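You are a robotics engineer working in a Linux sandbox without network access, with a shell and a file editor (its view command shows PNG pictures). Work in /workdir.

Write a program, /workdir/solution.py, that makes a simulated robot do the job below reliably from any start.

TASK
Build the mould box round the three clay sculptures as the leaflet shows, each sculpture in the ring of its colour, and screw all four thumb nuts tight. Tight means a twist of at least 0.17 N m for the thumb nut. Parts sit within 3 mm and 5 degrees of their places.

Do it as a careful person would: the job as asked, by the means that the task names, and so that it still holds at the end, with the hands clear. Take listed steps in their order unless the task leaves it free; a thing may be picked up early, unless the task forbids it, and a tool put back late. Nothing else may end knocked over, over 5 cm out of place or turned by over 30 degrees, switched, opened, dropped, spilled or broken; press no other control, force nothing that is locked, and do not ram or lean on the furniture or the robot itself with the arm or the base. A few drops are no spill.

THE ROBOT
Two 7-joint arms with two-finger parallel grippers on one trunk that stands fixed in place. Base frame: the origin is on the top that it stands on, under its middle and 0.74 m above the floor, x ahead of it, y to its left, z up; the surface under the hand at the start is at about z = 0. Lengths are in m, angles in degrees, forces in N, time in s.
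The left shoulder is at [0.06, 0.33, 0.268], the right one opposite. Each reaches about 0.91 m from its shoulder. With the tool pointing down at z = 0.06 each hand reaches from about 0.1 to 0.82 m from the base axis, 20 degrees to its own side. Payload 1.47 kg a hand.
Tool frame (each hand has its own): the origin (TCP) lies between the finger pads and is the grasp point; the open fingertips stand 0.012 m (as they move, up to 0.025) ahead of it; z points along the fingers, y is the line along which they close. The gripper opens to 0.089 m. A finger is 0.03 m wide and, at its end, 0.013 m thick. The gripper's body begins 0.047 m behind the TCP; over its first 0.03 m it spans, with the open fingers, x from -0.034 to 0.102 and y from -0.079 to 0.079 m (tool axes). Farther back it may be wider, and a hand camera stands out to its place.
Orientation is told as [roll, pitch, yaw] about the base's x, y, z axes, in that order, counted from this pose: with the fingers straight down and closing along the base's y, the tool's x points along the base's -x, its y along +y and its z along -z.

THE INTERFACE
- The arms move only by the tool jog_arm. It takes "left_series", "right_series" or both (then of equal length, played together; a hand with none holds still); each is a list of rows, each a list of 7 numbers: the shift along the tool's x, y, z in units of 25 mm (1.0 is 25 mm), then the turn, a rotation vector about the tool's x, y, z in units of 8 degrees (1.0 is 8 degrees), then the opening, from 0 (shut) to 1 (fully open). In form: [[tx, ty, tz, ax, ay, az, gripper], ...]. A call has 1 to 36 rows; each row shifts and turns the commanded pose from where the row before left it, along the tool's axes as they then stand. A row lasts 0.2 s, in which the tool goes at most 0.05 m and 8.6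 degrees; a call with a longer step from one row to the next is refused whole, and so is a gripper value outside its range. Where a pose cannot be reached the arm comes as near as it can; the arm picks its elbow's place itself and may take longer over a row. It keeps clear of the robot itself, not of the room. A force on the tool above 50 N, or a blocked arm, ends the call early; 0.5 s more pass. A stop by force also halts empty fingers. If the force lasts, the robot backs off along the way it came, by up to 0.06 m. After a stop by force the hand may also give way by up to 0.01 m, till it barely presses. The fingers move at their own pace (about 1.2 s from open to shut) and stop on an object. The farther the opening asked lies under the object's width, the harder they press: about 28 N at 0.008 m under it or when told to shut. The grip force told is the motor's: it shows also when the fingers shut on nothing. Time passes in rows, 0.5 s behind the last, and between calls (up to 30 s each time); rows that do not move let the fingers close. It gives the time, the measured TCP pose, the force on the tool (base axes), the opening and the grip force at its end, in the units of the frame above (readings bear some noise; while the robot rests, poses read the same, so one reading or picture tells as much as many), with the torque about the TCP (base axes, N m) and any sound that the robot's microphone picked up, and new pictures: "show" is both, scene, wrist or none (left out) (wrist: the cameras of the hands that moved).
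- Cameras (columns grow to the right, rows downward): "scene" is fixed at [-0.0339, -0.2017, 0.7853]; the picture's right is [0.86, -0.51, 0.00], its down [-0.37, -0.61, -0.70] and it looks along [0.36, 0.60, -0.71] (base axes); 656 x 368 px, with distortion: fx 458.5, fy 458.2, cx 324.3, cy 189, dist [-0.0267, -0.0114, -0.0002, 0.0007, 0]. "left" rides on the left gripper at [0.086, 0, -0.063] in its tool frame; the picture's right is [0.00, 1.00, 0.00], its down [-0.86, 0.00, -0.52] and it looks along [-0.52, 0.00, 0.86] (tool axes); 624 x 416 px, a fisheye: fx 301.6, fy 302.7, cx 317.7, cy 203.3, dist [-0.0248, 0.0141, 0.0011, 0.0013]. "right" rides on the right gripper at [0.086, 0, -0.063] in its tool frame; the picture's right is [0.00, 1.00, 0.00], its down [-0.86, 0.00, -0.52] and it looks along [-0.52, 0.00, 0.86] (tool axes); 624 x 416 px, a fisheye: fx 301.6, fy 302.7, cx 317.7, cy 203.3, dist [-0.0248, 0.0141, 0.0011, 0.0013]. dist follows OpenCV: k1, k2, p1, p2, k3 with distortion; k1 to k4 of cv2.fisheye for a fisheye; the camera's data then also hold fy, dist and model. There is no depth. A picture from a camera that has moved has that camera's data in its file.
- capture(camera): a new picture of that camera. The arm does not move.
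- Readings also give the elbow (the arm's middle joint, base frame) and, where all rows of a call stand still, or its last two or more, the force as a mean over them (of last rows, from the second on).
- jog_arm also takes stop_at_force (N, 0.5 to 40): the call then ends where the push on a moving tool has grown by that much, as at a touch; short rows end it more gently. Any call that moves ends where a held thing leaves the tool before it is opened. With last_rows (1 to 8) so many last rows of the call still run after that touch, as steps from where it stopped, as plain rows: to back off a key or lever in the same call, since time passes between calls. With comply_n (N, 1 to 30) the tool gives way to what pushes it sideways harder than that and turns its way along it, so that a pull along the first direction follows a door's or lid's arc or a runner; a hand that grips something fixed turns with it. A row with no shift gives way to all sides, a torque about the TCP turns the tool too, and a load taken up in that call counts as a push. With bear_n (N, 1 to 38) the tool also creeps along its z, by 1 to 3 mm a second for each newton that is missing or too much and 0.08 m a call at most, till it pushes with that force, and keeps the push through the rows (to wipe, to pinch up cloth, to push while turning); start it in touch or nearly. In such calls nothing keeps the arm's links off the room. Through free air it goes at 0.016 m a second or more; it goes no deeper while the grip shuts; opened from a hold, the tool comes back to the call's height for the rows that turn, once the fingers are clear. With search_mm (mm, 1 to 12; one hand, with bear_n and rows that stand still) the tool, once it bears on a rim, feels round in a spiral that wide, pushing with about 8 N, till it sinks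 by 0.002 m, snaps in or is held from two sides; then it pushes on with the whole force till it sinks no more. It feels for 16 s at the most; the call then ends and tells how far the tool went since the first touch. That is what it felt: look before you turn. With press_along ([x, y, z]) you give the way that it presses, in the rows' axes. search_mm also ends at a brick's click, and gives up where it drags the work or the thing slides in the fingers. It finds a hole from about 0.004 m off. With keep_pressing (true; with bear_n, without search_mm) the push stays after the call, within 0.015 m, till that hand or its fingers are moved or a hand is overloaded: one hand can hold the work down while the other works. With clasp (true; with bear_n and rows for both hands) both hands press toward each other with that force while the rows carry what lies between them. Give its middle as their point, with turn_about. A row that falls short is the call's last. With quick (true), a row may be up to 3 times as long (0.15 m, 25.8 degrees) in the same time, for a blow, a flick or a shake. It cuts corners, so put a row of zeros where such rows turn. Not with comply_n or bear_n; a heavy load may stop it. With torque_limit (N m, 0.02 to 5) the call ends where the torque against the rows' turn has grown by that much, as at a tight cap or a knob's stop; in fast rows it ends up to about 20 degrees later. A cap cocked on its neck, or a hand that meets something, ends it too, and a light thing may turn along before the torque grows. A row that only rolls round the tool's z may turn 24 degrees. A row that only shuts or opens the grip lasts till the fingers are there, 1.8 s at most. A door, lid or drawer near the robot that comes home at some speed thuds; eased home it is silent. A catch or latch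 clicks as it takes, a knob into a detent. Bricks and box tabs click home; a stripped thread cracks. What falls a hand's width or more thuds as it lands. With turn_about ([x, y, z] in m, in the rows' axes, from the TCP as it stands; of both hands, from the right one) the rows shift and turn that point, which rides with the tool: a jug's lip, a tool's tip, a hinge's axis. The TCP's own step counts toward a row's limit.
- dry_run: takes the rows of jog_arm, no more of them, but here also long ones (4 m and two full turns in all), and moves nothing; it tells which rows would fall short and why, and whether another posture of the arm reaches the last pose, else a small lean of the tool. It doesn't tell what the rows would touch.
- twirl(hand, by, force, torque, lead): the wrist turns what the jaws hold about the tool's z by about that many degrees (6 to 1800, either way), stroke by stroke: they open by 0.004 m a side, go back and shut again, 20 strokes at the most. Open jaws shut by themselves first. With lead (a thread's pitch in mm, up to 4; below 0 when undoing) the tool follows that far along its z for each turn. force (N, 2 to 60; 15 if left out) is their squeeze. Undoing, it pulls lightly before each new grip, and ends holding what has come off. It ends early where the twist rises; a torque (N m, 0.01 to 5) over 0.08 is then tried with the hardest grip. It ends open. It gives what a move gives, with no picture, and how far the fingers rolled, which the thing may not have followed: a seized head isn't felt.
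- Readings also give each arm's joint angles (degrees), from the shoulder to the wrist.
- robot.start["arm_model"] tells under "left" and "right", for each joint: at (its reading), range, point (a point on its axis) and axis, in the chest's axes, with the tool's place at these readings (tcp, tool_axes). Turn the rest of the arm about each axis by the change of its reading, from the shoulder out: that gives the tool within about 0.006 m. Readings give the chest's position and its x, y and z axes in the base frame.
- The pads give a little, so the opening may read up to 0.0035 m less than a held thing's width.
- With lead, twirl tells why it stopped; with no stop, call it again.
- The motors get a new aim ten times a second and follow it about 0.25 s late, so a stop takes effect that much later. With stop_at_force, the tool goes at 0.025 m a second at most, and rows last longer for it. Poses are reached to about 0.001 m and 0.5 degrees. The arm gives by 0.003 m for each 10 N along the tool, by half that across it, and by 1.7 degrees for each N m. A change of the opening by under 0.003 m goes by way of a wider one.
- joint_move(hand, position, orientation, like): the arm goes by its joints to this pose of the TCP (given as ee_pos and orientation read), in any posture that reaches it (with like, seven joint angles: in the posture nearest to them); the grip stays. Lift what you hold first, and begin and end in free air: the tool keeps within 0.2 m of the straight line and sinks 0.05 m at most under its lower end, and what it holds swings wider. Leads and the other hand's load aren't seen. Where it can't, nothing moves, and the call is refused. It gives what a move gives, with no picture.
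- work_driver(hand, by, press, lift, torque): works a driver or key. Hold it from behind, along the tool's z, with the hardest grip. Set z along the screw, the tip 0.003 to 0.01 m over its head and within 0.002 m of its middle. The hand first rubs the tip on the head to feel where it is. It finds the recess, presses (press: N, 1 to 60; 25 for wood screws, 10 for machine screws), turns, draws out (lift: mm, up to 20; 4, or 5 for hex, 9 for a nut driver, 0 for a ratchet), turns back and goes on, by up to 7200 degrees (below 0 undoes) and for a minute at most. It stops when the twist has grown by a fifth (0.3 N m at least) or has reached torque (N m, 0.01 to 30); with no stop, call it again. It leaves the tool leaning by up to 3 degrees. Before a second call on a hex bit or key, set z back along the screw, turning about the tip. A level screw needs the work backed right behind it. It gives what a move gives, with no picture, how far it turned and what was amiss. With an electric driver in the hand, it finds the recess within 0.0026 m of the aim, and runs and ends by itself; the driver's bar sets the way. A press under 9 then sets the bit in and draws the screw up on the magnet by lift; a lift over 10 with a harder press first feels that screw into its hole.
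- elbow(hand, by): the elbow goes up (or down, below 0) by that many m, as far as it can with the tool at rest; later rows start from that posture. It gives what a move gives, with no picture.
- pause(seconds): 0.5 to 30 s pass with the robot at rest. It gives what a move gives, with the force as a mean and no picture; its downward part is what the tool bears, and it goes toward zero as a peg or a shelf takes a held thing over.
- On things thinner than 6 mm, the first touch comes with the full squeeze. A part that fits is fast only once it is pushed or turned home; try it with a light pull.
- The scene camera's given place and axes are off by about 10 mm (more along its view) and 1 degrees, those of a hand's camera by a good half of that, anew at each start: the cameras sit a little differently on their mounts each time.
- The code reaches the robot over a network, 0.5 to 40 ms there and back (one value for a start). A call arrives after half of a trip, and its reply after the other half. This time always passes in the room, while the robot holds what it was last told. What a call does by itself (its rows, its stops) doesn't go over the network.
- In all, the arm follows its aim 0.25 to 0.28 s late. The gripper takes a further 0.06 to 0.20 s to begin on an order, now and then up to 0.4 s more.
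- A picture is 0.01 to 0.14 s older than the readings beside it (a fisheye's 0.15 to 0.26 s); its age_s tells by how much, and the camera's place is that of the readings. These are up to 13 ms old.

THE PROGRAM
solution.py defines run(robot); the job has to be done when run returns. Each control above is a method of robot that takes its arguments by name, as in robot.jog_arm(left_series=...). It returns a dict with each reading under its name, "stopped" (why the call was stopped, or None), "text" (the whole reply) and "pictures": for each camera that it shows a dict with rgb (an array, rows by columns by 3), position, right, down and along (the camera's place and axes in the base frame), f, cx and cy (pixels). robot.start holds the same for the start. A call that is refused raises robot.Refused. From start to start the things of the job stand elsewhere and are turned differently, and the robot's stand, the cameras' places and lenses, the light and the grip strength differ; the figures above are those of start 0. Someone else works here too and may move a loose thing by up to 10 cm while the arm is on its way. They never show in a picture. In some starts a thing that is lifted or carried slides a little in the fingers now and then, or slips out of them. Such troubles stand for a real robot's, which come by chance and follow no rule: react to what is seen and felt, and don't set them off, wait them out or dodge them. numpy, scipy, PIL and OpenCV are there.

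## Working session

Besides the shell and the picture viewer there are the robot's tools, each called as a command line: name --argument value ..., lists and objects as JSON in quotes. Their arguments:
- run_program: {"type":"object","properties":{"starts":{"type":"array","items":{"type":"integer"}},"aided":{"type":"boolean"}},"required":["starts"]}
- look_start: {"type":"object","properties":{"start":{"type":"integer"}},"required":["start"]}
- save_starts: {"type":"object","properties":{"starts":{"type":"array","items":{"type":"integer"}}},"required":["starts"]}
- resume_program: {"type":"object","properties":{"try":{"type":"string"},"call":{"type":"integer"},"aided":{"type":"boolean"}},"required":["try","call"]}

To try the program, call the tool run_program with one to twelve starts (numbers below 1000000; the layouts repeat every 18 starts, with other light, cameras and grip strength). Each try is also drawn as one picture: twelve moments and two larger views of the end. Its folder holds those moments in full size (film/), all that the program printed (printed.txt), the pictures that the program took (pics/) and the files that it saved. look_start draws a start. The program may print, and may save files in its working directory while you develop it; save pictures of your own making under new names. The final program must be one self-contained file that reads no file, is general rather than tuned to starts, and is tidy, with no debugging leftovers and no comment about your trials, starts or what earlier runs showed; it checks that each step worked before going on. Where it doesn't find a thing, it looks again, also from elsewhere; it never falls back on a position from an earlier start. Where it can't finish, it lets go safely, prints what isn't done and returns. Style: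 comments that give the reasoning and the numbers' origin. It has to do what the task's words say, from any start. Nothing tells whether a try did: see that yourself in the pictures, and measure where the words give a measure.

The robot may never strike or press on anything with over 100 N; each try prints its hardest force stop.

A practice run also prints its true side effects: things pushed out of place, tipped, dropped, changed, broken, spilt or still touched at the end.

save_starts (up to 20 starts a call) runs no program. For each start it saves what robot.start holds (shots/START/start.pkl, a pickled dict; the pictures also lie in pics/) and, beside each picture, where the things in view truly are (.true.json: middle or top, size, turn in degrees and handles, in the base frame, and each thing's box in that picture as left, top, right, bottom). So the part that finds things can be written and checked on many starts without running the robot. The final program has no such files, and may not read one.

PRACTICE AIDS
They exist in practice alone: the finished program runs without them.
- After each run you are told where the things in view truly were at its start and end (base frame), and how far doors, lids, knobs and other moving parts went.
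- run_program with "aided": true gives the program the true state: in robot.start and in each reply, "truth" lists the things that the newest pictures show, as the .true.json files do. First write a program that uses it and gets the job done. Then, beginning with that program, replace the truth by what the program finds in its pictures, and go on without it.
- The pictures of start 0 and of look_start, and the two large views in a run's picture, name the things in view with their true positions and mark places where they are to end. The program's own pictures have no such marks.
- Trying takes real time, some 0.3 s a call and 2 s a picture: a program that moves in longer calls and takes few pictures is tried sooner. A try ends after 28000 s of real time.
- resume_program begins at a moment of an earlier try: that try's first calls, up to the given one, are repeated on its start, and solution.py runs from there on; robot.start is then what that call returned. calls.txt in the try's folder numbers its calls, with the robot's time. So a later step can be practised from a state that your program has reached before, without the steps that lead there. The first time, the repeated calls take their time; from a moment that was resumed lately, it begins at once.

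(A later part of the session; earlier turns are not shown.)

```bash
cd /workdir; cat dev/src/a_geom.py dev/src/b_kit.py
```

```text
import collections
import functools
import heapq
import itertools

import cv2
import numpy as np
from scipy import fft, ndimage
from scipy.spatial.transform import Rotation

X, Y, Z = np.eye(3)


# ---------------------------------------------------------------- geometry

def turn(vector):
    """Rotation matrix of a rotation vector in degrees."""
    return cv2.Rodrigues(np.radians(np.asarray(vector, float)))[0]


def turn_vector(matrix):
    return Rotation.from_matrix(matrix).as_rotvec(degrees=True)


def pose(place=(0, 0, 0), yaw=0.0, axes=None):
    """4 x 4 pose from a place and either a yaw or a rotation matrix."""
    T = np.eye(4)
    T[:3, :3] = turn(yaw * Z) if axes is None else axes
    T[:3, 3] = place
    return T


def inverse(T):
    return pose(-T[:3, :3].T @ T[:3, 3], axes=T[:3, :3].T)


def apply(T, points):
    return np.asarray(points, float) @ T[:3, :3].T + T[:3, 3]


def shifted(T, by):
    return pose(T[:3, 3] + by, axes=T[:3, :3])


def yaw_of(T):
    return np.degrees(np.arctan2(T[1, 0], T[0, 0]))


def wrap(angle, period=360):
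    return (angle + period / 2) % period - period / 2


def norm(v):
    return np.sqrt(np.einsum("...i,...i", v, v))


def unit(v):
    return v / (norm(v)[..., None] + 1e-12)


def angle_between(a, b):
    return np.degrees(np.arccos(np.clip(unit(a) @ unit(b), -1, 1)))


def tilt_of(T):
    return angle_between(Z, T[:3, 2])


def pointing(axis):
    """The pose whose z is `axis` and whose x is level."""
    x = unit(np.cross(Z, axis) + 1e-6 * X)
    return pose(axes=np.c_[x, np.cross(axis, x), axis])


def directions(n):
    """n directions spread evenly over the sphere, by the golden angle."""
    z, a = np.linspace(1, -1, n), 2.39996 * np.arange(n)
    return np.c_[np.sqrt(1 - z * z) * np.cos(a), np.sqrt(1 - z * z) * np.sin(a), z]


def circle(radius, z, n=24, at=(0, 0)):
    a = np.linspace(0, 2 * np.pi, n, endpoint=False)
    return np.c_[at[0] + radius * np.cos(a), at[1] + radius * np.sin(a), np.full(n, z)]


def lathe(profile, n=24):
    """Points of a round body from its (radius, height) pairs."""
    return np.vstack([circle(r, z, n) for r, z in profile])


def corners(box):
    """The eight corners of a box given as (low corner, high corner)."""
    return np.array([[box[i][0], box[j][1], box[k][2]]
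                     for i in (0, 1) for j in (0, 1) for k in (0, 1)], float)


def along_loop(loop, spacing):
    """Evenly spaced points on a closed polygon, with its direction at each."""
    sides = np.roll(loop, -1, axis=0) - loop
    ends = np.cumsum(norm(sides))
    n = int(np.clip(ends[-1] / spacing, 24, 240))
    s = (np.arange(n) + 0.5) * ends[-1] / n
    i = np.searchsorted(ends, s)
    way = unit(sides[i])
    return loop[i] + way * (s - ends[i] + norm(sides[i]))[:, None], way


def silhouette(points, eye, spacing):
    """Outline of the convex body round `points` as seen from `eye`: points on
    it, and at each the outward direction square to the line of sight."""
    ahead = unit(points.mean(0) - eye)
    side = unit(np.cross(ahead, [0.31, 0.87, 0.38]))
    rays = points - eye
    flat = np.c_[rays @ side, rays @ np.cross(ahead, side)] / (rays @ ahead)[:, None]
    hull = cv2.convexHull(np.float32(flat * 1000), returnPoints=False).ravel()
    on, way = along_loop(points[hull], spacing)
    out = unit(np.cross(way, on - eye))
    return on, out * np.sign(np.sum(out * (on - points.mean(0))))


def crosses(box, start, ends, margin=0.0):
    """Which of the segments from `start` to `ends` pass through the box."""
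    way = ends - start
    way = np.where(np.abs(way) < 1e-9, 1e-9, way)
    a = (np.array(box[0]) - margin - start) / way
    b = (np.array(box[1]) + margin - start) / way
    enter, leave = np.minimum(a, b).max(-1), np.maximum(a, b).min(-1)
    return (enter < leave) & (enter < 1) & (leave > 0)


def box_surface(box, spacing=2.5):
    low, high = np.array(box, float)
    lines = [np.linspace(a, b, int((b - a) / spacing) + 2) for a, b in zip(low, high)]
    grid = np.stack(np.meshgrid(*lines), -1).reshape(-1, 3)
    return grid[((grid == low) | (grid == high)).any(1)]


def lathe_surface(profile, spacing=2.5):
    """Points all over a round body, with its two ends closed."""
    line = np.array([(0, profile[0][1]), *profile, (0, profile[-1][1])], float)
    fine = [a + (b - a) * t for a, b in zip(line, line[1:])
            for t in np.linspace(0, 1, int(norm(b - a) / spacing) + 2)]
    return np.vstack([circle(r, z, int(2 * np.pi * r / spacing) + 4) for r, z in fine])


# ---------------------------------------------------------------- the gripper

FULL_OPENING = 89.0
DOWN = np.diag([-1.0, 1.0, -1.0])      # tool axes at orientation zero
CAMERA_PLACE = np.array([86.0, 0, -63])
CAMERA_AXIS = unit(np.array([-0.52, 0, 0.86]))
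# Boxes in the tool frame, measured from the side with the other hand's camera.
HAND_BODY = [((-27, -52, -150), (27, 52, -45)),         # motor housing
             ((-9, -85, -90), (9, 85, -44)),            # knuckles
             ((-58, -18, -120), (-27, 18, -75))]        # box on its back
HAND_CAMERA = ((27, -16, -125), (108, 16, -58))


def fingertip(opening):
    """How far the fingertips stand ahead of the TCP. They swing on 55 mm links,
    from 12 mm when open to 24.3 mm when shut."""
    return np.sqrt(55 ** 2 - (opening / 2 - 9) ** 2) - 30


def finger_boxes(opening, width=None):
    """Fingers and their links; with `width`, all they sweep in closing on it."""
    width = opening if width is None else width
    tip, boxes = fingertip(width), []
    for x, outer, z0, z1 in ((15.5, 14, tip - 50, tip), (14, 33, tip - 78, tip - 46)):
        boxes.append(((-x, width / 2, z0), (x, opening / 2 + outer, z1)))
        boxes.append(((-x, -opening / 2 - outer, z0), (x, -width / 2, z1)))
    return boxes


@functools.lru_cache(maxsize=None)
def finger_points(opening, width):
    return np.vstack([box_surface(box, 5) for box in finger_boxes(opening, width)])


HAND_POINTS = np.vstack([box_surface(box, 11) for box in HAND_BODY + [HAND_CAMERA]]
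                        + [lathe_surface([(48, -290), (48, -150)], 16)])


# ---------------------------------------------------------------- the kit
# Sizes are the kit's own, measured with the calibrated hand camera. Each part's
# origin is the middle of its underside.

PLATE_TOP = 14.0
ROD_TOP = 114.0
ROD_RADIUS = 2.5
# Each rod with the turn that points its post's two grooves along the walls.
RODS = {(-78, -52): 0, (78, -52): 90, (78, 52): 180, (-78, 52): -90}
POST_TOP = PLATE_TOP + 80
FRAME_TOP = POST_TOP + 8
PEG_HEIGHT = 10.0
# Ring colour: its middle (where the peg is) and its radius.
RINGS = {"red": ((-38, 2), 23.35), "orange": ((16, -20), 15.33), "brown": ((42, 22), 15.33)}
RING_HEIGHT = 14.7
FUNNEL_HOLE, PIN_HOLE = (52, -26), (-52, 26)
STEM = 20.0                # funnel and pin reach this far below the frame's top
THREAD = 4.5               # height above the frame at which a nut meets the thread
PITCH = 0.8                # M5
SLOT = 12.0                # depth of the rack's slots

# `tool` is the hand's pose in the part's frame, `opening` the gap it comes with.
Grasp = collections.namedtuple("Grasp", "tool width opening cost")


def pinches(middles, axes, width, reaches, play, cost=0.0):
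    """Grasps that close along `axes` on a part `width` thick at `middles`, from
    every side, with the fingertips going `reaches` past that point. The first
    reach is the firmest; `play` is the gap left beside each finger."""
    grasps = []
    for middle, y, (rank, reach), angle in itertools.product(
            middles, axes, enumerate(reaches), np.arange(0, 360, 7.5)):
        z = turn(angle * y) @ (X if abs(y[2]) > 0.5 else -Z)
        tool = pose(middle + (reach - fingertip(width)) * z, axes=np.c_[np.cross(y, z), y, z])
        grasps.append(Grasp(tool, width, min(width + 2 * play, FULL_OPENING), cost + rank))
    return grasps


def round_pinches(height, width, reaches, play=8):
    return pinches([(0, 0, height)], circle(1, 0, 24), width, reaches, play)


def half_turn(axis, height):
    """The pose that turns a part over about a level axis at this height."""
    return pose((0, 0, 2 * height), axes=turn(180 * unit(axis)))


def edge(points, way, eye):
    """Points of an edge running along `way`, and the direction across it."""
    return points, unit(np.cross(way, points - eye))


def rim(at, radius, z, eye, n):
    return edge(circle(radius, z, n, at), np.cross(Z, circle(1, 0, n)), eye)


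class Kind:
    """A sort of thing. `body` is the convex hull of what shows in its colour,
    `surface` all of it, and `blocks` are boxes that hide what lies behind it."""

    same = [np.eye(4)]         # turns that leave it just as it was
    alike = [np.eye(4)]        # turns that leave only its outline as it was
    period = 360               # turn about its own z after which the outline repeats

    def __init__(self, name, colour, body, surface, grasps=(), blocks=None):
        self.name, self.colour, self.body, self.surface = name, colour, body, surface
        self.grasps = grasps
        self.blocks = blocks or [(surface.min(0), surface.max(0))]
        self.middle = (body.min(0) + body.max(0)) / 2
        self.size = norm(np.ptp(surface, axis=0))

    def outline(self, eye, spacing):
        return silhouette(self.body, eye, spacing)

    def features(self, eye, spacing):
        """What a picture from `eye` should show, as (cue, points, across)."""
        return [(self.colour, *self.outline(eye, spacing))]


class RoundKind(Kind):
    """`profile` is the coloured part as (radius, height); `below` and `above`
    are of other colours or too thin to be seen well."""

    same = [pose(yaw=yaw) for yaw in range(0, 360, 15)]
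    period = 0

    def __init__(self, name, colour, profile, grasps, below=(), above=()):
        super().__init__(name, colour, lathe(profile), lathe_surface([*below, *profile, *above]), grasps)


class PostKind(Kind):
    """A post has a groove, 6.2 wide and 5 deep, in its +x and its +y face."""

    same = [np.eye(4), half_turn(X + Y, 40)]
    alike = [pose(yaw=yaw) for yaw in (0, 90, 180, 270)]
    period = 90

    def __init__(self):
        box, axes = ((-11, -11, 0), (11, 11, 80)), [X, Y, -X, -Y]
        grasps = (pinches([(0, 0, 64)], axes, 22, [14, 8, 3], 7)
                  + pinches([(0, 0, z) for z in (48, 32, 16)], axes, 22, [8, 3], 7, 3))
        super().__init__("corner post", "dark", corners(box), box_surface(box), grasps)

    def features(self, eye, spacing):
        found = super().features(eye, spacing)
        ends = [z for z, faces in ((0, eye[2] < -20), (80, eye[2] > 100)) if faces]
        for out, side in ((X, Y), (Y, X)):
            lips = [11 * out + s * side for s in (-3.1, 3.1)]
            if unit(eye - self.middle - 11 * out) @ out > 0.35:
                points = np.array([lip + z * Z for lip in lips for z in range(8, 80, 8)])
                found.append(("step", *edge(points, Z, eye)))
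            for z in ends:
                flanks = np.array([lip - depth * out + z * Z for lip in lips for depth in (1.5, 2.5, 3.5)])
                floor = np.array([6 * out + s * side + z * Z for s in (-1.5, 0, 1.5)])
                found += [("step", *edge(flanks, out, eye)), ("step", *edge(floor, side, eye))]
        return found


class WallKind(Kind):
    """Walls are pinched by their faces; one that lies flat, across its edges."""

    same = [np.eye(4), pose(yaw=180), half_turn(X, 40), half_turn(Y, 40)]
    period = 180

    def __init__(self, name, colour, length):
        box, faces, end = ((-length / 2, -2.5, 0), (length / 2, 2.5, 80)), [Y, -Y], length / 2 - 14
        grasps = pinches([(0, 0, 70)], faces, 5, [12], 8)
        grasps += pinches([(x, 0, z) for x in (-24, 24) for z in (70, 10)] + [(0, 0, 10)], faces, 5, [12], 8, 3)
        grasps += pinches([(x, 0, z) for x in (-end, end) for z in (66, 14)], faces, 5, [10], 8, 6)
        grasps += pinches([(x, 0, 40) for x in (-end, 0, end)], [Z, -Z], 80, [1, -4, -8], 8, 8)
        super().__init__(name, colour, corners(box), box_surface(box), grasps)


class FrameKind(Kind):
    """The clamp frame also shows the edges of its window and of its holes."""

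    alike = [np.eye(4), pose(yaw=180)]
    period = 180
    WINDOW = np.array([(-66, -40), (-66, 14), (-40, 14), (-40, 40),
                       (66, 40), (66, -14), (38, -14), (38, -40)], float)
    HOLES = {FUNNEL_HOLE: 6.0, PIN_HOLE: 3.5, **{rod: 3.3 for rod in RODS}}

    def __init__(self):
        bars = [((-90, -64, 0), (90, -40, 8)), ((-90, 40, 0), (90, 64, 8)),
                ((-90, -40, 0), (-66, 40, 8)), ((66, -40, 0), (90, 40, 8)),
                ((-66, 14, 0), (-40, 40, 8)), ((38, -40, 0), (66, -14, 8))]
        grasps = pinches([(0, 52, 4), (0, -52, 4)], [Y, -Y], 24, [6, 2], 9)
        grasps += pinches([(78, 13, 4), (-78, -13, 4)], [X, -X], 24, [6, 2], 9, 5)
        super().__init__("clamp frame", "pink", corners(((-90, -64, 0), (90, 64, 8))),
                         np.vstack([box_surface(bar) for bar in bars]), grasps, bars)

    def outline(self, eye, spacing):
        outer, outer_out = silhouette(self.body, eye, spacing)
        on, way = along_loop(np.c_[self.WINDOW, np.zeros(8)], spacing)
        out = np.cross(way, Z)
        # A window side that faces the eye ends at its far edge, others at the near one.
        on[:, 2] = 8 * ((np.sum(out * (eye - on), axis=1) > 0) != (eye[2] > 4))
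        return np.vstack([outer, on]), np.vstack([outer_out, out])

    def features(self, eye, spacing):
        return super().features(eye, spacing) + [
            ("step", *rim(at, radius, 8 * (eye[2] > 4), eye, 8 if at in RODS else 32))
            for at, radius in self.HOLES.items()]


class BaseKind(Kind):
    """The base shows its plate's upper edge, the rods and the rings."""

    alike = [np.eye(4), pose(yaw=180)]
    period = 180
    EDGE = np.array([(x, y, PLATE_TOP) for x, y in ((-103, -77), (103, -77), (103, 77), (-103, 77))])

    def __init__(self):
        plate = ((-103, -77, 0), (103, 77, PLATE_TOP))
        rods = [((x - 2.5, y - 2.5, PLATE_TOP), (x + 2.5, y + 2.5, ROD_TOP)) for x, y in RODS]
        pegs = [((x - 3, y - 3, PLATE_TOP), (x + 3, y + 3, PLATE_TOP + PEG_HEIGHT))
                for (x, y), _ in RINGS.values()]
        super().__init__("base", "steel", corners(plate),
                         np.vstack([box_surface(box) for box in [plate] + rods + pegs]), blocks=[plate])

    def outline(self, eye, spacing):
        on, way = along_loop(self.EDGE, spacing)
        return on, np.cross(way, Z)

    def features(self, eye, spacing):
        rods = np.array([(x, y, z) for x, y in RODS for z in np.arange(27, ROD_TOP - 2, 4)])
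        return ([("step", *edge(*along_loop(self.EDGE, spacing), eye)), ("rod", *edge(rods, Z, eye))]
                + [("ring", *rim(at, radius, RING_HEIGHT, eye, 32)) for at, radius in RINGS.values()])


class StandKind(Kind):
    """A wooden stand. It is found by the parts that it `holds`, as (kind, pose)."""

    def __init__(self, name, boxes, holds):
        surface = np.vstack([box_surface(box) for box in boxes])
        super().__init__(name, None, surface, surface, blocks=boxes)
        self.holds = holds

    def features(self, eye, spacing):
        return []


BASE, FRAME, POST = BaseKind(), FrameKind(), PostKind()
SHORT_WALL = WallKind("short wall", "amber", 91)
LONG_WALL = WallKind("long wall", "blue", 143)
ACORN = RoundKind("acorn", "tan",
                  [(10, 0), (12.3, 5), (13.7, 12), (13, 18), (11.8, 22), (10, 26), (7.5, 30), (4, 34), (0.5, 37)],
                  round_pinches(12, 27.5, [9, 6, 3]))
PUMPKIN = RoundKind("pumpkin", "orange", [(9.5, 0), (13.3, 4), (15.7, 8), (17, 14), (15.7, 20), (12, 24), (8, 26)],
                    round_pinches(14, 33.5, [10, 7, 4]), above=[(2.4, 26), (2.4, 33)])
COTTAGE = RoundKind("cottage", "red", [(25.8, 30), (25, 36), (22, 42), (17, 48), (10, 53), (2, 56)],
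                    round_pinches(33, 51, [13, 8]), below=[(20.5, 0), (18, 30)])
NUT = RoundKind("thumb nut", "yellow", [(12.2, 5), (12.2, 14)],
                round_pinches(9.5, 24.5, [7.5, 4.5, 2], 7), below=[(6.5, 0), (6.5, 5)])
FUNNEL = RoundKind("funnel", "yellow", [(9.1, 18), (17.7, 39), (19.2, 45), (19.8, 54)],
                   round_pinches(50, 39, [11, 6]), below=[(5.3, 0), (5.3, 18)])
PIN = RoundKind("depth pin", "green", [(8, 18), (8, 38)],
                round_pinches(29, 16, [8, 4, 1]), below=[(3, 0), (3, 18)])

TRAY = StandKind("tray", [((-100, -90, 0), (100, 90, 8)), ((-50, -80, 8), (-20, -50, 30)), ((32, -78, 8), (58, -52, 30))],
                 [(POST, pose((x, 65, 8))) for x in (-78, -26, 26, 78)]
                 + [(NUT, pose((x, 2, 8))) for x in (-84, -27, 30, 87)]
                 + [(FUNNEL, pose((-34.5, -64.5, 12))), (PIN, pose((45.5, -64.5, 12)))])
RACK = StandKind("rack", [((-86, -79, 0), (86, 79, 17))],
                 [(kind, pose((0, y, 5))) for kind, y in
                  ((SHORT_WALL, -63), (SHORT_WALL, -21), (LONG_WALL, 21), (LONG_WALL, 63))])
TRESTLE = StandKind("trestle", [((-34, -66, 0), (-22, 66, 14)), ((22, -66, 0), (34, 66, 14))],
                    [(FRAME, pose((0, 0, 14)))])
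```

```bash
cd /workdir; cat dev/src/c_view.py
```

```text
# ---------------------------------------------------------------- pictures

def ramp(value, low, high):
    return np.clip((value - low) / (high - low), 0, 1)


# How much a pixel is of each colour, from a = log(R/G), b = log(B/G) and
# v = log(R), all relative to the table top. The limits lie midway between each
# part and what it may be seen against (table 0, 0; wood 0.16, -0.25).
COLOURS = {
    "steel": lambda a, b, v: ramp(b - a, 0.035, 0.085) * ramp(b - a, 0.3, 0.2) * ramp(v, -1.1, -0.8),
    "pink": lambda a, b, v: ramp(a, 0.2, 0.42) * ramp(b, 0.1, 0.24),
    "red": lambda a, b, v: ramp(a, 0.3, 0.6) * ramp(b, -0.4, -0.2) * ramp(b, 0.25, 0.1),
    "orange": lambda a, b, v: ramp(a, 0.3, 0.46) * ramp(b, -0.2, -0.4),
    "tan": lambda a, b, v: (ramp(a, 0.1, 0.2) * ramp(a, 0.46, 0.36)
                            * ramp(b, -0.22, -0.38) * ramp(b, -0.95, -0.7)),
    "amber": lambda a, b, v: ramp(a, 0.19, 0.32) * ramp(b, 0.1, 0.0) * ramp(b + a, -0.5, -0.25),
    "blue": lambda a, b, v: ramp(b - a, 0.2, 0.5) * ramp(b, 0.08, 0.18) * ramp(a, 0.0, -0.1),
    "green": lambda a, b, v: ramp(a, -0.2, -0.5) * ramp(b, -0.1, -0.3),
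    "yellow": lambda a, b, v: ramp(b, -0.5, -0.85) * ramp(a + 0.1 * b, 0.42, 0.3) * ramp(a, -0.1, 0.05),
    "dark": lambda a, b, v: ramp(v, -0.6, -1.0) * ramp(b - a, -0.3, -0.12) * ramp(b - a, 0.5, 0.3),
    "bare": lambda a, b, v: ramp(np.hypot(a, b), 0.11, 0.07) * ramp(v, -0.6, -0.4),
}


class View:
    """One picture of a hand camera, with the hand as it stood."""

    def __init__(self, picture, mount, tool, opening):
        self.rgb = picture["rgb"].astype(np.float32)
        u, _, vt = np.linalg.svd(np.array([picture[k] for k in ("right", "down", "along")]).T)
        self.given = pose(np.array(picture["position"]) * 1000, axes=u @ vt)
        self.focal = np.array([picture["f"], picture["fy"]])
        self.centre = np.array([picture["cx"], picture["cy"]])
        self.lens = np.array(picture["dist"])
        self.tool, self.opening = tool, opening
        self.remount(mount)
        self.maps = {}

    def remount(self, mount):
        """Applies the correction for how the camera really sits on the hand."""
        self.camera = self.given @ mount
        self.eye = self.camera[:3, 3]

    def project(self, points):
        q = (points - self.eye) @ self.camera[:3, :3]
        r = np.hypot(q[..., 0], q[..., 1]) + 1e-9
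        t = np.arctan2(r, q[..., 2])
        t2, k = t * t, self.lens
        bent = t * (1 + t2 * (k[0] + t2 * (k[1] + t2 * (k[2] + t2 * k[3]))))
        return q[..., :2] * (bent / r)[..., None] * self.focal + self.centre

    def pixel_size(self, point):
        return norm(point - self.eye) / self.focal[0]

    @staticmethod
    def sample(image, uv):
        """Image values at any array of pixel places; 0 outside the picture."""
        flat = uv.reshape(-1, 2).astype(np.float32)
        padded = np.zeros((len(flat) // 1024 + 1, 1024, 2), np.float32)
        padded.reshape(-1, 2)[:len(flat)] = flat
        values = cv2.remap(image, padded, None, cv2.INTER_LINEAR)
        return values.reshape(-1, *image.shape[2:])[:len(flat)].reshape(uv.shape[:-1] + image.shape[2:])

    def cover(self, mask, points, grow):
        """Blanks in `mask` what the convex body round the points covers."""
        hull = cv2.convexHull(np.int32(np.round(self.project(points))))
        cv2.fillConvexPoly(mask, hull, 0)
        cv2.polylines(mask, [hull], True, 0, 2 * grow + 1)

    def open(self):
        """1 where the picture shows the room, 0 at its rim and on the fingers."""
        mask = np.zeros(self.rgb.shape[:2], np.float32)
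        # The fisheye's black corners begin 330 px from the middle.
        cv2.circle(mask, np.int32(self.centre).tolist(), 315, 1, -1)
        mask[:4] = mask[-4:] = mask[:, :4] = mask[:, -4:] = 0
        for box in finger_boxes(self.opening):
            self.cover(mask, apply(self.tool, box_surface(box, 10)), 2)
        return mask

    def clear(self, points, hiders=()):
        """Which points are in plain sight and not behind a (kind, pose) hider."""
        free = self.sample(self.open, self.project(points)) > 0.99
        # Stop 3 mm short, so that a thing is not hidden by what it rests on.
        ends = points + 3 * unit(self.eye - points)
        for kind, where in hiders:
            back = inverse(where)
            eye, own = apply(back, self.eye), apply(back, ends)
            for box in kind.blocks:
                free &= ~crosses(box, eye, own, 1.0)
        return free

    def chroma(self):
        """a, b and v of COLOURS. The table's colour is the commonest pale one
        where the table must be; it lies near (0.02, -0.1) in every light."""
        logs = np.log(cv2.GaussianBlur(self.rgb, (0, 0), 0.6) + 1)
        spots = np.mgrid[0:520:8, -700:800:8, 0:1].reshape(3, -1).T.astype(float)
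        seen = self.sample(logs, self.project(spots[self.clear(spots)]))
        tint = seen[:, ::2] - seen[:, 1:2]
        pale = (norm(tint - (0.02, -0.1)) < 0.17) & (seen[:, 1] > np.log(70))
        white, level = np.array([0.02, -0.1]), np.log(140)
        if pale.sum() > 30:
            tint, levels = tint[pale], seen[pale, 1]
            trial = tint[::len(tint) // 200 + 1]
            white = trial[(norm(trial[:, None] - tint) < 0.025).sum(1).argmax()]
            near = norm(tint - white) < 0.03
            white, level = tint[near].mean(0), np.median(levels[near])
        red, green, blue = np.moveaxis(logs, -1, 0)
        return red - green - white[0], blue - green - white[1], red - level - white[0]

    def colour(self, name):
        if name not in self.maps:
            self.maps[name] = COLOURS[name](*self.chroma).astype(np.float32)
        return self.maps[name]

    def measure(self, cue, points, outward, reach):
        """Looks up to `reach` px to both sides of each point for its cue.
        Returns where it is, the direction looked along, and whether found."""
        uv = self.project(points)
        across = unit(self.project(points + 0.2 * outward) - uv)
        s = np.arange(-reach - 8, reach + 8.01, 0.5)
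        line = uv[:, None] + s[:, None] * across[:, None]
        rgb = self.sample(self.rgb, line)
        rows, near = np.arange(len(uv)), np.abs(s) <= reach
        slope = np.gradient(rgb, axis=1)
        if cue == "ring":
            # A thin line that is darker than the steel in blue.
            blue = rgb[..., 2]
            beside = np.minimum(np.roll(blue, 7, 1), np.roll(blue, -7, 1))
            fine = 1 - blue / (beside + 1)
            score, least = fine, 0.1
        elif cue == "rod":
            # Two steps one rod's width apart, of whatever shade.
            half = (ROD_RADIUS / self.pixel_size(points) * 2)[:, None]
            index = np.arange(len(s), dtype=np.float32)
            steps = norm(slope).astype(np.float32)
            sides = [self.sample(steps, np.stack(np.broadcast_arrays(index + h, rows[:, None]), -1))
                     for h in (-half, half)]
            score = fine = np.sqrt(sides[0] * sides[1])
            least = 2.0
        elif cue == "step":
            score = fine = norm(slope)
            least = 2.0
        else:
            share = self.sample(self.colour(cue), line)
            score = sum(np.roll(share, k, 1) - np.roll(share, -k, 1) for k in range(2, 6)) / 4
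            least = 0.35
        best = np.argmax(np.where(near, score * (1 - 0.3 * np.abs(s) / reach), -9), axis=1)
        if cue in COLOURS:
            # The colour's limit is biased by blur; the steepest change is not.
            change = unit(rgb[rows, best + 5] - rgb[rows, best - 5])
            fine = np.sum(slope * change[:, None], axis=-1)
        fine = np.where(np.abs(s - s[best, None]) <= 2, fine, 0)
        weight = np.maximum(fine - 0.55 * fine.max(1, keepdims=True), 0) + 1e-9 * (s == s[best, None])
        offset = (weight * s).sum(1) / weight.sum(1)
        return uv + offset[:, None] * across, across, score[rows, best] > least


# ---------------------------------------------------------------- finding things
# A group is a list of (kind, pose within the group) that moves as one.

# Spreads (mm along, degrees about the base's axes) that a fit may use.
ON_TABLE = (20, 20, 0, 0, 0, 20)
UPRIGHT = (20, 20, 20, 0, 0, 20)
ANYHOW = (20, 20, 20, 20, 20, 20)

# `support` is the share of the visible points that agree with the pose.
Fit = collections.namedtuple("Fit", "pose support points")


def alone(kind):
    return [(kind, np.eye(4))]


def nudged(T, change, axes, pivot):
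    """T shifted by change[:3] and turned by change[3:] about `pivot`, both in `axes`."""
    spin = turn(axes @ change[3:])
    return pose(pivot + axes @ change[:3] + spin @ (T[:3, 3] - pivot), axes=spin @ T[:3, :3])


class Sighting:
    """Where one picture shows the features of a group that is about at T."""

    def __init__(self, view, group, T, hiders, reach):
        placed = [(kind, T @ offset) for kind, offset in group]
        own, seen, across = [np.zeros((0, 3))], [np.zeros((0, 2))], [np.zeros((0, 2))]
        self.view, self.visible = view, 0
        for i, (kind, where) in enumerate(placed):
            features = kind.features(apply(inverse(where), view.eye), 3 * view.pixel_size(where[:3, 3]))
            if not features:
                continue
            cues = np.concatenate([[cue] * len(points) for cue, points, _ in features])
            points = apply(where, np.vstack([feature[1] for feature in features]))
            outward = np.vstack([feature[2] for feature in features]) @ where[:3, :3].T
            clear = view.clear(points, [*hiders, *placed[:i], *placed[i + 1:]])
            self.visible += clear.sum()
            for cue in np.unique(cues[clear]):
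                these = clear & (cues == cue)
                uv, way, found = view.measure(cue, points[these], outward[these], reach)
                own.append(apply(inverse(T), points[these][found]))
                seen.append(uv[found])
                across.append(way[found])
        self.own, self.seen, self.across = map(np.concatenate, (own, seen, across))

    def misses(self, T):
        """How many pixels each feature would be off with the group at T."""
        return np.sum((self.view.project(apply(T, self.own)) - self.seen) * self.across, axis=1)


def robust_solve(misses, spread, scale):
    """Gauss-Newton from zero with Cauchy weights and a Gaussian prior."""
    spread = np.array(spread, float)
    free = np.flatnonzero(spread)
    prior = 1 / spread[free] ** 2
    x = np.zeros(len(spread))
    for _ in range(6):
        r = misses(x)
        J = np.array([(misses(x + 0.01 * np.eye(len(x))[i]) - r) / 0.01 for i in free]).T
        # Neighbouring points share their errors, so many count for no more than 100.
        w = min(1, 100 / len(r)) / (1 + (r / scale) ** 2)
        x[free] -= np.linalg.solve(J.T @ (J * w[:, None]) + np.diag(prior), J.T @ (w * r) + prior * x[free])
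    return x


def fit(views, group, T, hiders=(), spread=ON_TABLE, reaches=(6, 3, 2), about=None):
    """Moves the pose T until the group's features lie on what the pictures
    show. `about` is the frame in which the spreads hold."""
    about = pose(apply(T, group[0][0].middle)) if about is None else about
    moved = functools.partial(nudged, T, axes=about[:3, :3], pivot=about[:3, 3])
    for reach in reaches:
        sightings = [Sighting(view, group, T, hiders, reach) for view in views]
        visible = sum(s.visible for s in sightings)
        if sum(len(s.own) for s in sightings) < 12:
            return Fit(T, 0.0, visible)

        def misses(change):
            return np.concatenate([s.misses(moved(change)) for s in sightings])

        change = robust_solve(misses, spread, reach / 4)
        T = moved(change)
    return Fit(T, np.sum(np.abs(misses(change)) < 1.2) / visible, visible)


def best_of(fits):
    """The best supported fit; one seen at only a few points counts for less."""
    return max(fits, key=lambda f: f.support * f.points / (f.points + 20), default=Fit(np.eye(4), 0.0, 0))


def calibrate(views, T):
    """Finds how the camera really sits on the hand, together with the base's
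    pose, from pictures taken with the hand turned different ways."""
    def mount(x):
        return pose(x[:3], axes=turn(x[3:6]))

    def base(x):
        return nudged(T, np.r_[x[6:8], 0, 0, 0, x[8]], np.eye(3), T[:3, 3])

    def misses(x):
        for view in views:
            view.remount(mount(x))
        return np.concatenate([s.misses(base(x)) for s in sightings])

    # At first each picture is off in its own way, so each gets its own fit.
    group = alone(BASE)
    firsts = [fit([view], group, T, spread=(10, 10, 10, 1, 1, 3), reaches=(16, 10, 6, 3)) for view in views]
    sightings = [Sighting(view, group, first.pose, (), 2) for view, first in zip(views, firsts) if first.support > 0.5]
    if len(sightings) < 3:
        return np.eye(4), Fit(T, 0.0, 0)
    for scale in (8, 1, 0.5):
        x = robust_solve(misses, (8, 8, 8, 1, 1, 1, 20, 20, 10), scale)
        misses(x)
        sightings = [Sighting(view, group, base(x), (), 3) for view in views]
        for view in views:
            view.remount(np.eye(4))
    for view in views:
        view.remount(mount(x))
    return mount(x), fit(views, group, base(x), reaches=(2,))


class Table:
    """The pictures laid over a grid of the table, at any height."""

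    CELL = 3.0
    SPOTS = np.moveaxis(np.mgrid[-30:645:CELL, -450:900:CELL, 0:1], 0, -1)[:, :, 0]

    def __init__(self, views):
        self.views = views

    def layer(self, colour, z, masks=None):
        """How much of the colour the pictures agree on at each spot. Only what
        really is at this height falls on the same spot in all of them."""
        total, count = 0, 0
        for view, mask in zip(self.views, masks or [view.open for view in self.views]):
            uv = view.project(self.SPOTS + z * Z)
            seen = view.sample(mask, uv)
            total, count = total + seen * view.sample(view.colour(colour), uv), count + seen
        return np.float32(total / np.maximum(count, min(2, len(self.views))))

    def search(self, group, most=4):
        """Upright poses at which each member's outline from above has its
        colour inside and not outside, best first."""
        members = [(kind, offset) for kind, offset in group if kind.colour]
        marks = collections.defaultdict(list)
        for kind, offset in members:
            on, out = kind.outline(1e5 * Z, 3)
            key = kind.colour, round(np.median(apply(offset, on)[:, 2]))
            for gap, weight in ((-2.5, 1), (6, -0.8)):
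                marks[key].append(np.c_[apply(offset, on + gap * out), np.full(len(on), weight / len(on))])
        layers = [(np.vstack(parts), fft.rfft2(self.layer(*key))) for key, parts in marks.items()]
        shape = self.SPOTS.shape[:2]
        best, best_yaw = np.zeros(shape), np.zeros(shape)
        for yaw in range(0, (group[0][0].period or 1) if len(group) == 1 else 360, 3):
            spectrum = 0
            for points, layer in layers:
                stencil = np.zeros(shape, np.float32)
                cells = np.round(apply(pose(yaw=yaw), points[:, :3])[:, :2] / self.CELL).astype(int)
                np.add.at(stencil, tuple(-cells.T), points[:, 3] / len(members))
                spectrum = spectrum + layer * fft.rfft2(stencil)
            score = fft.irfft2(spectrum, shape)
            best_yaw[score > best] = yaw
            best = np.maximum(best, score)
        poses = []
        while len(poses) < most and best.max() > 0.15:
            cell = np.unravel_index(best.argmax(), shape)
            poses.append(pose(self.SPOTS[cell], best_yaw[cell]))
            best[norm(self.SPOTS - self.SPOTS[cell]) < 20] = 0
        return poses

    def lumps(self, kind, known):
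        """Middles of the lumps of this kind's colour, at any height, that none
        of the `known` (kind, pose) accounts for."""
        masks = [view.open.copy() for view in self.views]
        for (view, mask), (other, where) in itertools.product(zip(self.views, masks), known):
            if other.colour == kind.colour:
                view.cover(mask, apply(where, other.surface[::9]), 2)
        heights = np.arange(2, 130, 4)
        solid = np.array([self.layer(kind.colour, z, masks) for z in heights]) > 0.45
        # Pictures in which something else is in the way have no say.
        level, row, column = np.nonzero(solid)
        points = self.SPOTS[row, column] + heights[level, None] * Z
        total, count = np.zeros(len(points)), np.zeros(len(points))
        for view, mask in zip(self.views, masks):
            uv = view.project(points)
            seen = view.clear(points, known) * view.sample(mask, uv)
            total, count = total + seen * view.sample(view.colour(kind.colour), uv), count + seen
        solid[level, row, column] = total > 0.75 * np.maximum(count, 2)
        labels = ndimage.label(solid, np.ones((3, 3, 3)))[0][level, row, column]
        sizes = np.bincount(labels, minlength=1)
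        return [points[labels == i].mean(0) for i in np.flatnonzero(sizes >= kind.size / 3) if i]


def outline_score(views, kind, T):
    """How well the outline has the kind's colour inside and another outside."""
    scores = []
    for view in views:
        on, out = kind.outline(apply(inverse(T), view.eye), kind.size / 10)
        inner, outer = (view.project(apply(T, on + gap * out)) for gap in (-2, 2 + kind.size / 30))
        colour = view.colour(kind.colour)
        match = view.sample(colour, inner) * (1 - 0.8 * view.sample(colour, outer))
        scores.append(match[view.sample(view.open, inner) > 0.99])
    scores = np.concatenate(scores)
    return scores.sum() / (len(scores) + 10)


def fit_anyhow(views, kind, middle, floor, known):
    """The pose of a part that lies anyhow round `middle`, on something about
    `floor` high. Every attitude is tried, and the likeliest are fitted."""
    near = sorted(views, key=lambda view: -view.clear(middle + circle(15, 0), known).sum() / norm(view.eye - middle))
    axes = np.vstack([directions(60), circle(1, 0, 18)])
    trials = []
    for axis, yaw in itertools.product(axes, range(0, kind.period or 1, 15)):
        T = pointing(axis) @ pose(yaw=yaw)
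        T = shifted(T, middle - apply(T, kind.middle))
        resting = shifted(T, (floor - apply(T, kind.surface[::5])[:, 2].min()) * Z)
        trials += [T, resting] if abs(resting[2, 3] - T[2, 3]) < 20 else [T]
    trials.sort(key=lambda T: -outline_score(near[:3], kind, T))
    fits = [fit(near[:4], alone(kind), T, known, ANYHOW, (12, 8, 5, 3)) for T in trials[:16]]
    fits.sort(key=lambda f: -f.support)
    turns = [A @ B for A in kind.alike for B in [np.eye(4)] + ([half_turn(X, 4)] if kind is FRAME else [])]
    return best_of(fit(views, alone(kind), f.pose @ A, known, ANYHOW, (4, 3, 2)) for f in fits[:4] for A in turns)
```

```bash
cd /workdir; cat dev/src/d_hand.py dev/src/e_plan.py
```

```text
# ---------------------------------------------------------------- moving a hand

ROW_SHIFT, ROW_TURN = 45.0, 8.3      # just under what one row may do
MOST_ROWS = 36
# From the arm's model: the wrist joint lies this far behind the TCP and toward
# the arm. It can be 110 to 650 mm from the shoulder.
WRIST_BEHIND, WRIST_ASIDE = 247.0, 76.0
COLUMN_RADIUS = 72.0
COLUMN_BERTH = 215.0                 # column, camera and 35 mm to spare
TOUCH = 7.0                          # N; a greater push would shove the loose base


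class Setback(Exception):
    """A step did not work; the message says what was seen or felt."""


def hand_pose(place, yaw, lean=(0, 0, 0)):
    """Tool pose with the fingers down, then leant by a rotation vector."""
    return pose(place, axes=turn(lean) @ turn(yaw * Z) @ DOWN)


def yaw_and_lean(T):
    """The reverse of hand_pose."""
    axis = np.cross(-Z, T[:3, 2])
    lean = unit(axis) * angle_between(-Z, T[:3, 2])
    return yaw_of(turn(-lean) @ T[:3, :3] @ DOWN), lean


def raised(T, height, load=np.zeros((0, 3))):
    """The tool pose above or below T at which the lowest point of the hand and
    its load is at this height."""
    lowest = apply(T, np.vstack([HAND_POINTS, finger_points(0, 0), load]))[:, 2].min()
    return shifted(T, (height - lowest) * Z)


def level_with(T, other):
    return shifted(T, (other[2, 3] - T[2, 3]) * Z)


def straight(start, end, step=ROW_SHIFT):
    """Poses, one per row, on the straight way from start to end."""
    shift, spin = end[:3, 3] - start[:3, 3], turn_vector(end[:3, :3] @ start[:3, :3].T)
    n = int(np.ceil(max(norm(shift) / step, norm(spin) / ROW_TURN, 1)))
    return [pose(start[:3, 3] + shift * i / n, axes=turn(spin * i / n) @ start[:3, :3])
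            for i in range(1, n + 1)]


class Hand:
    """One arm. Rows are steps from the commanded pose, so `aim` keeps track of it."""

    def __init__(self, robot, side, readings):
        self.robot, self.side, self.readings = robot, side, readings
        chest = np.array(readings["chest position"])
        self.shoulder = 1000 * (chest + readings["arm_model"][side]["point"][0])
        self.aim, self.asked = self.pose, self.opening
        self.mount = np.eye(4)

    def read(self, name):
        return np.array(self.readings[f"{self.side}_{name}"], float)

    @property
    def pose(self):
        axes = Rotation.from_euler("xyz", self.read("orientation"), degrees=True).as_matrix()
        return pose(1000 * self.read("ee_pos"), axes=axes @ DOWN)

    @property
    def opening(self):
        return 1000 * float(self.read("gripper_width"))

    @property
    def force(self):
        return self.read("mean force" if f"{self.side}_mean force" in self.readings else "ft_force")

    @property
    def twist(self):
        return self.polar(self.aim)[3]

    def note(self, reply):
        """Keeps a reply's readings, which are those of both hands."""
        for side in ("left", "right"):
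            self.readings.pop(f"{side}_mean force", None)
        self.readings.update(reply)
        return reply

    def rows(self, path, start):
        rows = []
        for T in path:
            step, start = inverse(start) @ T, T
            rows.append([*(step[:3, 3] / 25).tolist(), *(turn_vector(step[:3, :3]) / 8).tolist(),
                         float(np.clip(self.asked / FULL_OPENING, 0, 1))])
        return rows

    def follow(self, path, still=0, **options):
        """Runs through the poses, then rests for `still` rows. Returns why it
        was stopped, or None."""
        path = path + [path[-1]] * still
        for i in range(0, len(path), MOST_ROWS):
            part = path[i:i + MOST_ROWS]
            series = {f"{self.side}_series": self.rows(part, self.aim)}
            reply = self.note(self.robot.jog_arm(**series, **options))
            stopped = reply["stopped"] or ("out of reach" if "out of reach" in reply["text"] else None)
            self.aim = self.pose if stopped or "bear_n" in options else part[-1]
            if stopped:
                return stopped
        return None

    def go(self, path, still=0):
        """A move through free air, which nothing should stop."""
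        stopped = self.follow(path, still)
        if stopped:
            raise Setback(stopped)

    def feel(self, *poses, force=TOUCH, still=1):
        """Goes slowly through the poses and stops at a touch. Returns whether it touched."""
        path = [self.aim]
        for T in poses:
            path += straight(path[-1], T, 10)
        stopped = self.follow(path[1:], still, stop_at_force=force)
        if stopped and "force on the tool changed" not in stopped:
            raise Setback(stopped)
        return bool(stopped)

    def can_follow(self, path):
        if len(path) > MOST_ROWS:
            path = [path[i] for i in np.linspace(0, len(path) - 1, MOST_ROWS).astype(int)]
        reply = self.robot.dry_run(**{f"{self.side}_series": self.rows(path, self.aim)})
        return "fall short" not in reply["text"]

    def polar(self, T):
        """Radius, azimuth, height and wrist turn about this arm's shoulder, and
        the lean. The wrist's stop is at turn 0, with the camera toward the
        shoulder, so the turn is counted from -360 to 0."""
        x, y = T[:2, 3] - self.shoulder[:2]
        azimuth = np.degrees(np.arctan2(y, x))
        yaw, lean = yaw_and_lean(T)
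        return np.array([np.hypot(x, y), azimuth, T[2, 3], (yaw - azimuth) % 360 - 360,
                         *(turn(-azimuth * Z) @ lean)])

    def upright(self, place, twist):
        return hand_pose(place, self.polar(hand_pose(place, 0))[1] + twist)

    def from_polar(self, p):
        swing = turn(p[1] * Z)
        return hand_pose(self.shoulder * (1, 1, 0) + swing @ (p[0], 0, p[2]), p[1] + p[3], swing @ p[4:])

    def arc(self, start, end, coarse=1):
        """Poses that swing round the shoulder, never cross the wrist's stop,
        and bow out from the arm's own column."""
        a, b = self.polar(start), self.polar(end)
        change = b - a
        bow = min(max(COLUMN_BERTH - min(a[0], b[0]), 0), abs(change[1]) + abs(change[3]))
        shares = np.linspace(0, 1, 41)
        fine = a + shares[:, None] * change
        fine[:, 0] += np.clip(COLUMN_BERTH - fine[:, 0], 0, bow * np.minimum(1, 5 * np.minimum(shares, 1 - shares)))
        poses = [self.from_polar(p) for p in fine]
        rows = np.cumsum([0] + [max(norm(Q[:3, 3] - P[:3, 3]) / ROW_SHIFT, 1e-6,
                                    norm(turn_vector(Q[:3, :3] @ P[:3, :3].T)) / ROW_TURN)
                                for P, Q in zip(poses, poses[1:])])
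        marks = np.linspace(0, rows[-1], int(np.ceil(rows[-1] / coarse)) + 1)[1:]
        return [self.from_polar(np.array([np.interp(m, rows, column) for column in fine.T])) for m in marks]

    def way(self, start, end, floor, load=np.zeros((0, 3)), coarse=1):
        """Straight up till hand and load clear the height `floor`, round the
        shoulder, and straight down to `end`."""
        points = np.vstack([HAND_POINTS, finger_points(0, 0), load])
        hang = max(-(points @ T[2, :3]).min() for T in [start] + self.arc(start, end, 2))
        first, last = (shifted(T, max(floor + hang - T[2, 3], 0) * Z) for T in (start, end))
        rise, sink = (straight(P, Q, ROW_SHIFT * coarse) if abs(P[2, 3] - Q[2, 3]) > 1 else []
                      for P, Q in ((start, first), (last, end)))
        return rise + self.arc(first, last, coarse) + sink

    def strain(self, tools):
        """How awkward each of an array of tool poses is; infinite if hopeless."""
        place, z = tools[..., :3, 3], tools[..., :3, 2]
        inward = unit((self.shoulder - place) * (1, 1, 0))
        wrist = place - WRIST_BEHIND * z + WRIST_ASIDE * unit(inward - z * np.sum(inward * z, -1)[..., None])
        span = norm(wrist - self.shoulder)
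        lean = np.degrees(np.arccos(np.clip(-z[..., 2], -1, 1)))
        roll = np.degrees(np.arcsin(np.abs(tools[..., 2, 1]).clip(0, 1)))
        sideways = np.cross(Z, inward)
        twist = np.abs(np.degrees(np.arctan2(np.sum(tools[..., :3, 1] * inward, -1),
                                             np.sum(tools[..., :3, 1] * sideways, -1))))
        cost = (lean / 6 + roll / 3 + twist / 90 + np.maximum(twist - 125, 0) / 8
                + np.maximum(160 - span, 0) / 6 + np.maximum(span - 590, 0) / 8)
        return np.where((lean < 92) & (roll < 30) & (twist < 165) & (span > 112) & (span < 640), cost, np.inf)

    def settle(self, T, point=(0, 0, 0), within=0.5, tries=3):
        """Joint friction leaves the tool up to 1 mm off its aim; this trims
        that away for a point given in the tool frame."""
        for _ in range(tries):
            miss = apply(T, point) - apply(self.pose, point)
            if norm(miss[:2]) < within and abs(miss[2]) < 1.5:
                break
            self.go(straight(self.aim, shifted(self.aim, 0.8 * miss)), still=1)
        # Whatever the trim was, this is now the command that gives T.
        self.aim = T

    def rolling(self, twist, step):
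        """Poses that turn the upright tool to this twist, `step` degrees a row at most."""
        angle = self.twist - twist
        n = int(abs(angle) / step) + 1
        return [self.aim @ pose(yaw=angle * i / n) for i in range(1, n + 1)]

    def set_grip(self, opening):
        self.asked = opening
        return self.follow([self.aim])

    def look(self):
        picture = self.robot.capture(camera=self.side)["pictures"][self.side]
        return View(picture, self.mount, self.pose, self.opening)


# ---------------------------------------------------------------- planning a grasp

class Room:
    """How high things stand on the table, as a map seen from above. The hand
    comes and goes vertically, so being above the map is being clear."""

    CELL, ORIGIN, SHAPE = 2.0, np.array([-250.0, -650]), (520, 860)
    MARGINS = (2, 6, 12, 22)
    FINGER_COSTS = (np.inf, 4, 1, 0, 0)      # by the number of margins kept
    BODY_COSTS = (np.inf, np.inf, 7, 2.5, 0)
    CLUTTER = 80.0                           # things that are not ours may stand this high

    def __init__(self, points):
        heights = np.zeros(self.SHAPE, np.float32)
        np.maximum.at(heights, self.cells(points), points[:, 2])
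        self.heights, self.grown = heights, []
        for margin in self.MARGINS:
            size = 2 * int(margin / self.CELL) + 1
            disc = cv2.getStructuringElement(cv2.MORPH_ELLIPSE, (size, size))
            self.grown.append(cv2.dilate(heights, disc) + margin / 4)
        self.known = {}

    def cells(self, points):
        index = np.round((points[:, :2] - self.ORIGIN) / self.CELL).astype(int)
        return tuple(np.clip(index, 0, np.array(self.SHAPE) - 1).T)

    def height(self, points):
        return self.heights[self.cells(points)]

    def margins_kept(self, points):
        cells = self.cells(points)
        return sum(bool((points[:, 2] >= heights[cells]).all()) for heights in self.grown)

    def tightness(self, tool, grasp):
        """The cost of having the hand at this pose; infinite if it would touch."""
        key = (np.round(tool, 2) + 0.0).tobytes(), grasp.width, grasp.opening
            fingers = apply(tool, finger_points(grasp.opening, grasp.width))
            body = apply(tool, HAND_POINTS) - 6 * Z
            self.known[key] = (self.FINGER_COSTS[self.margins_kept(fingers)]
                               + self.BODY_COSTS[self.margins_kept(body)]
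                               + max(self.CLUTTER - body[:, 2].min(), 0) / 12)


def fouls(kind, grasp):
    """Whether the part itself would be in the way of the gripper's body."""
    points = apply(inverse(grasp.tool), kind.surface[::3])
    return any(((points > np.array(low) - 5) & (points < np.array(high) + 5)).all(1).any()
               for low, high in HAND_BODY + [HAND_CAMERA])


def transfers(hand, room, kind, start, targets):
    """Yields (cost, grasp, index of the target) for taking a part from `start`
    to one of the `targets` in one grasp, the easiest first."""
    tools = np.array([grasp.tool for grasp in kind.grasps])
    picks = start @ tools
    usable = np.flatnonzero(np.isfinite(hand.strain(picks)))
    grasps, picks = [kind.grasps[i] for i in usable], picks[usable]
    places = np.array(targets)[:, None] @ tools[usable]
    turning = 1 - np.sum(places[..., :3, 0] * picks[..., :3, 0], -1)
    costs = hand.strain(picks) + hand.strain(places) + turning / 3 + [grasp.cost for grasp in grasps]
    # Clearance is the dear part, so it is only worked out as far as needed.
    waiting = []
    for t, g in zip(*np.unravel_index(np.argsort(costs, axis=None), costs.shape)):
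        while waiting and waiting[0][0] <= costs[t, g]:
            cost, best_g, best_t = heapq.heappop(waiting)
            yield cost, grasps[best_g], best_t
        if np.isinf(costs[t, g]):
            return
        cost = costs[t, g] + room.tightness(picks[g], grasps[g])
        if np.isfinite(cost):
            cost += room.tightness(places[t, g], grasps[g])
        if np.isfinite(cost) and not fouls(kind, grasps[g]):
            heapq.heappush(waiting, (cost, g, t))
```

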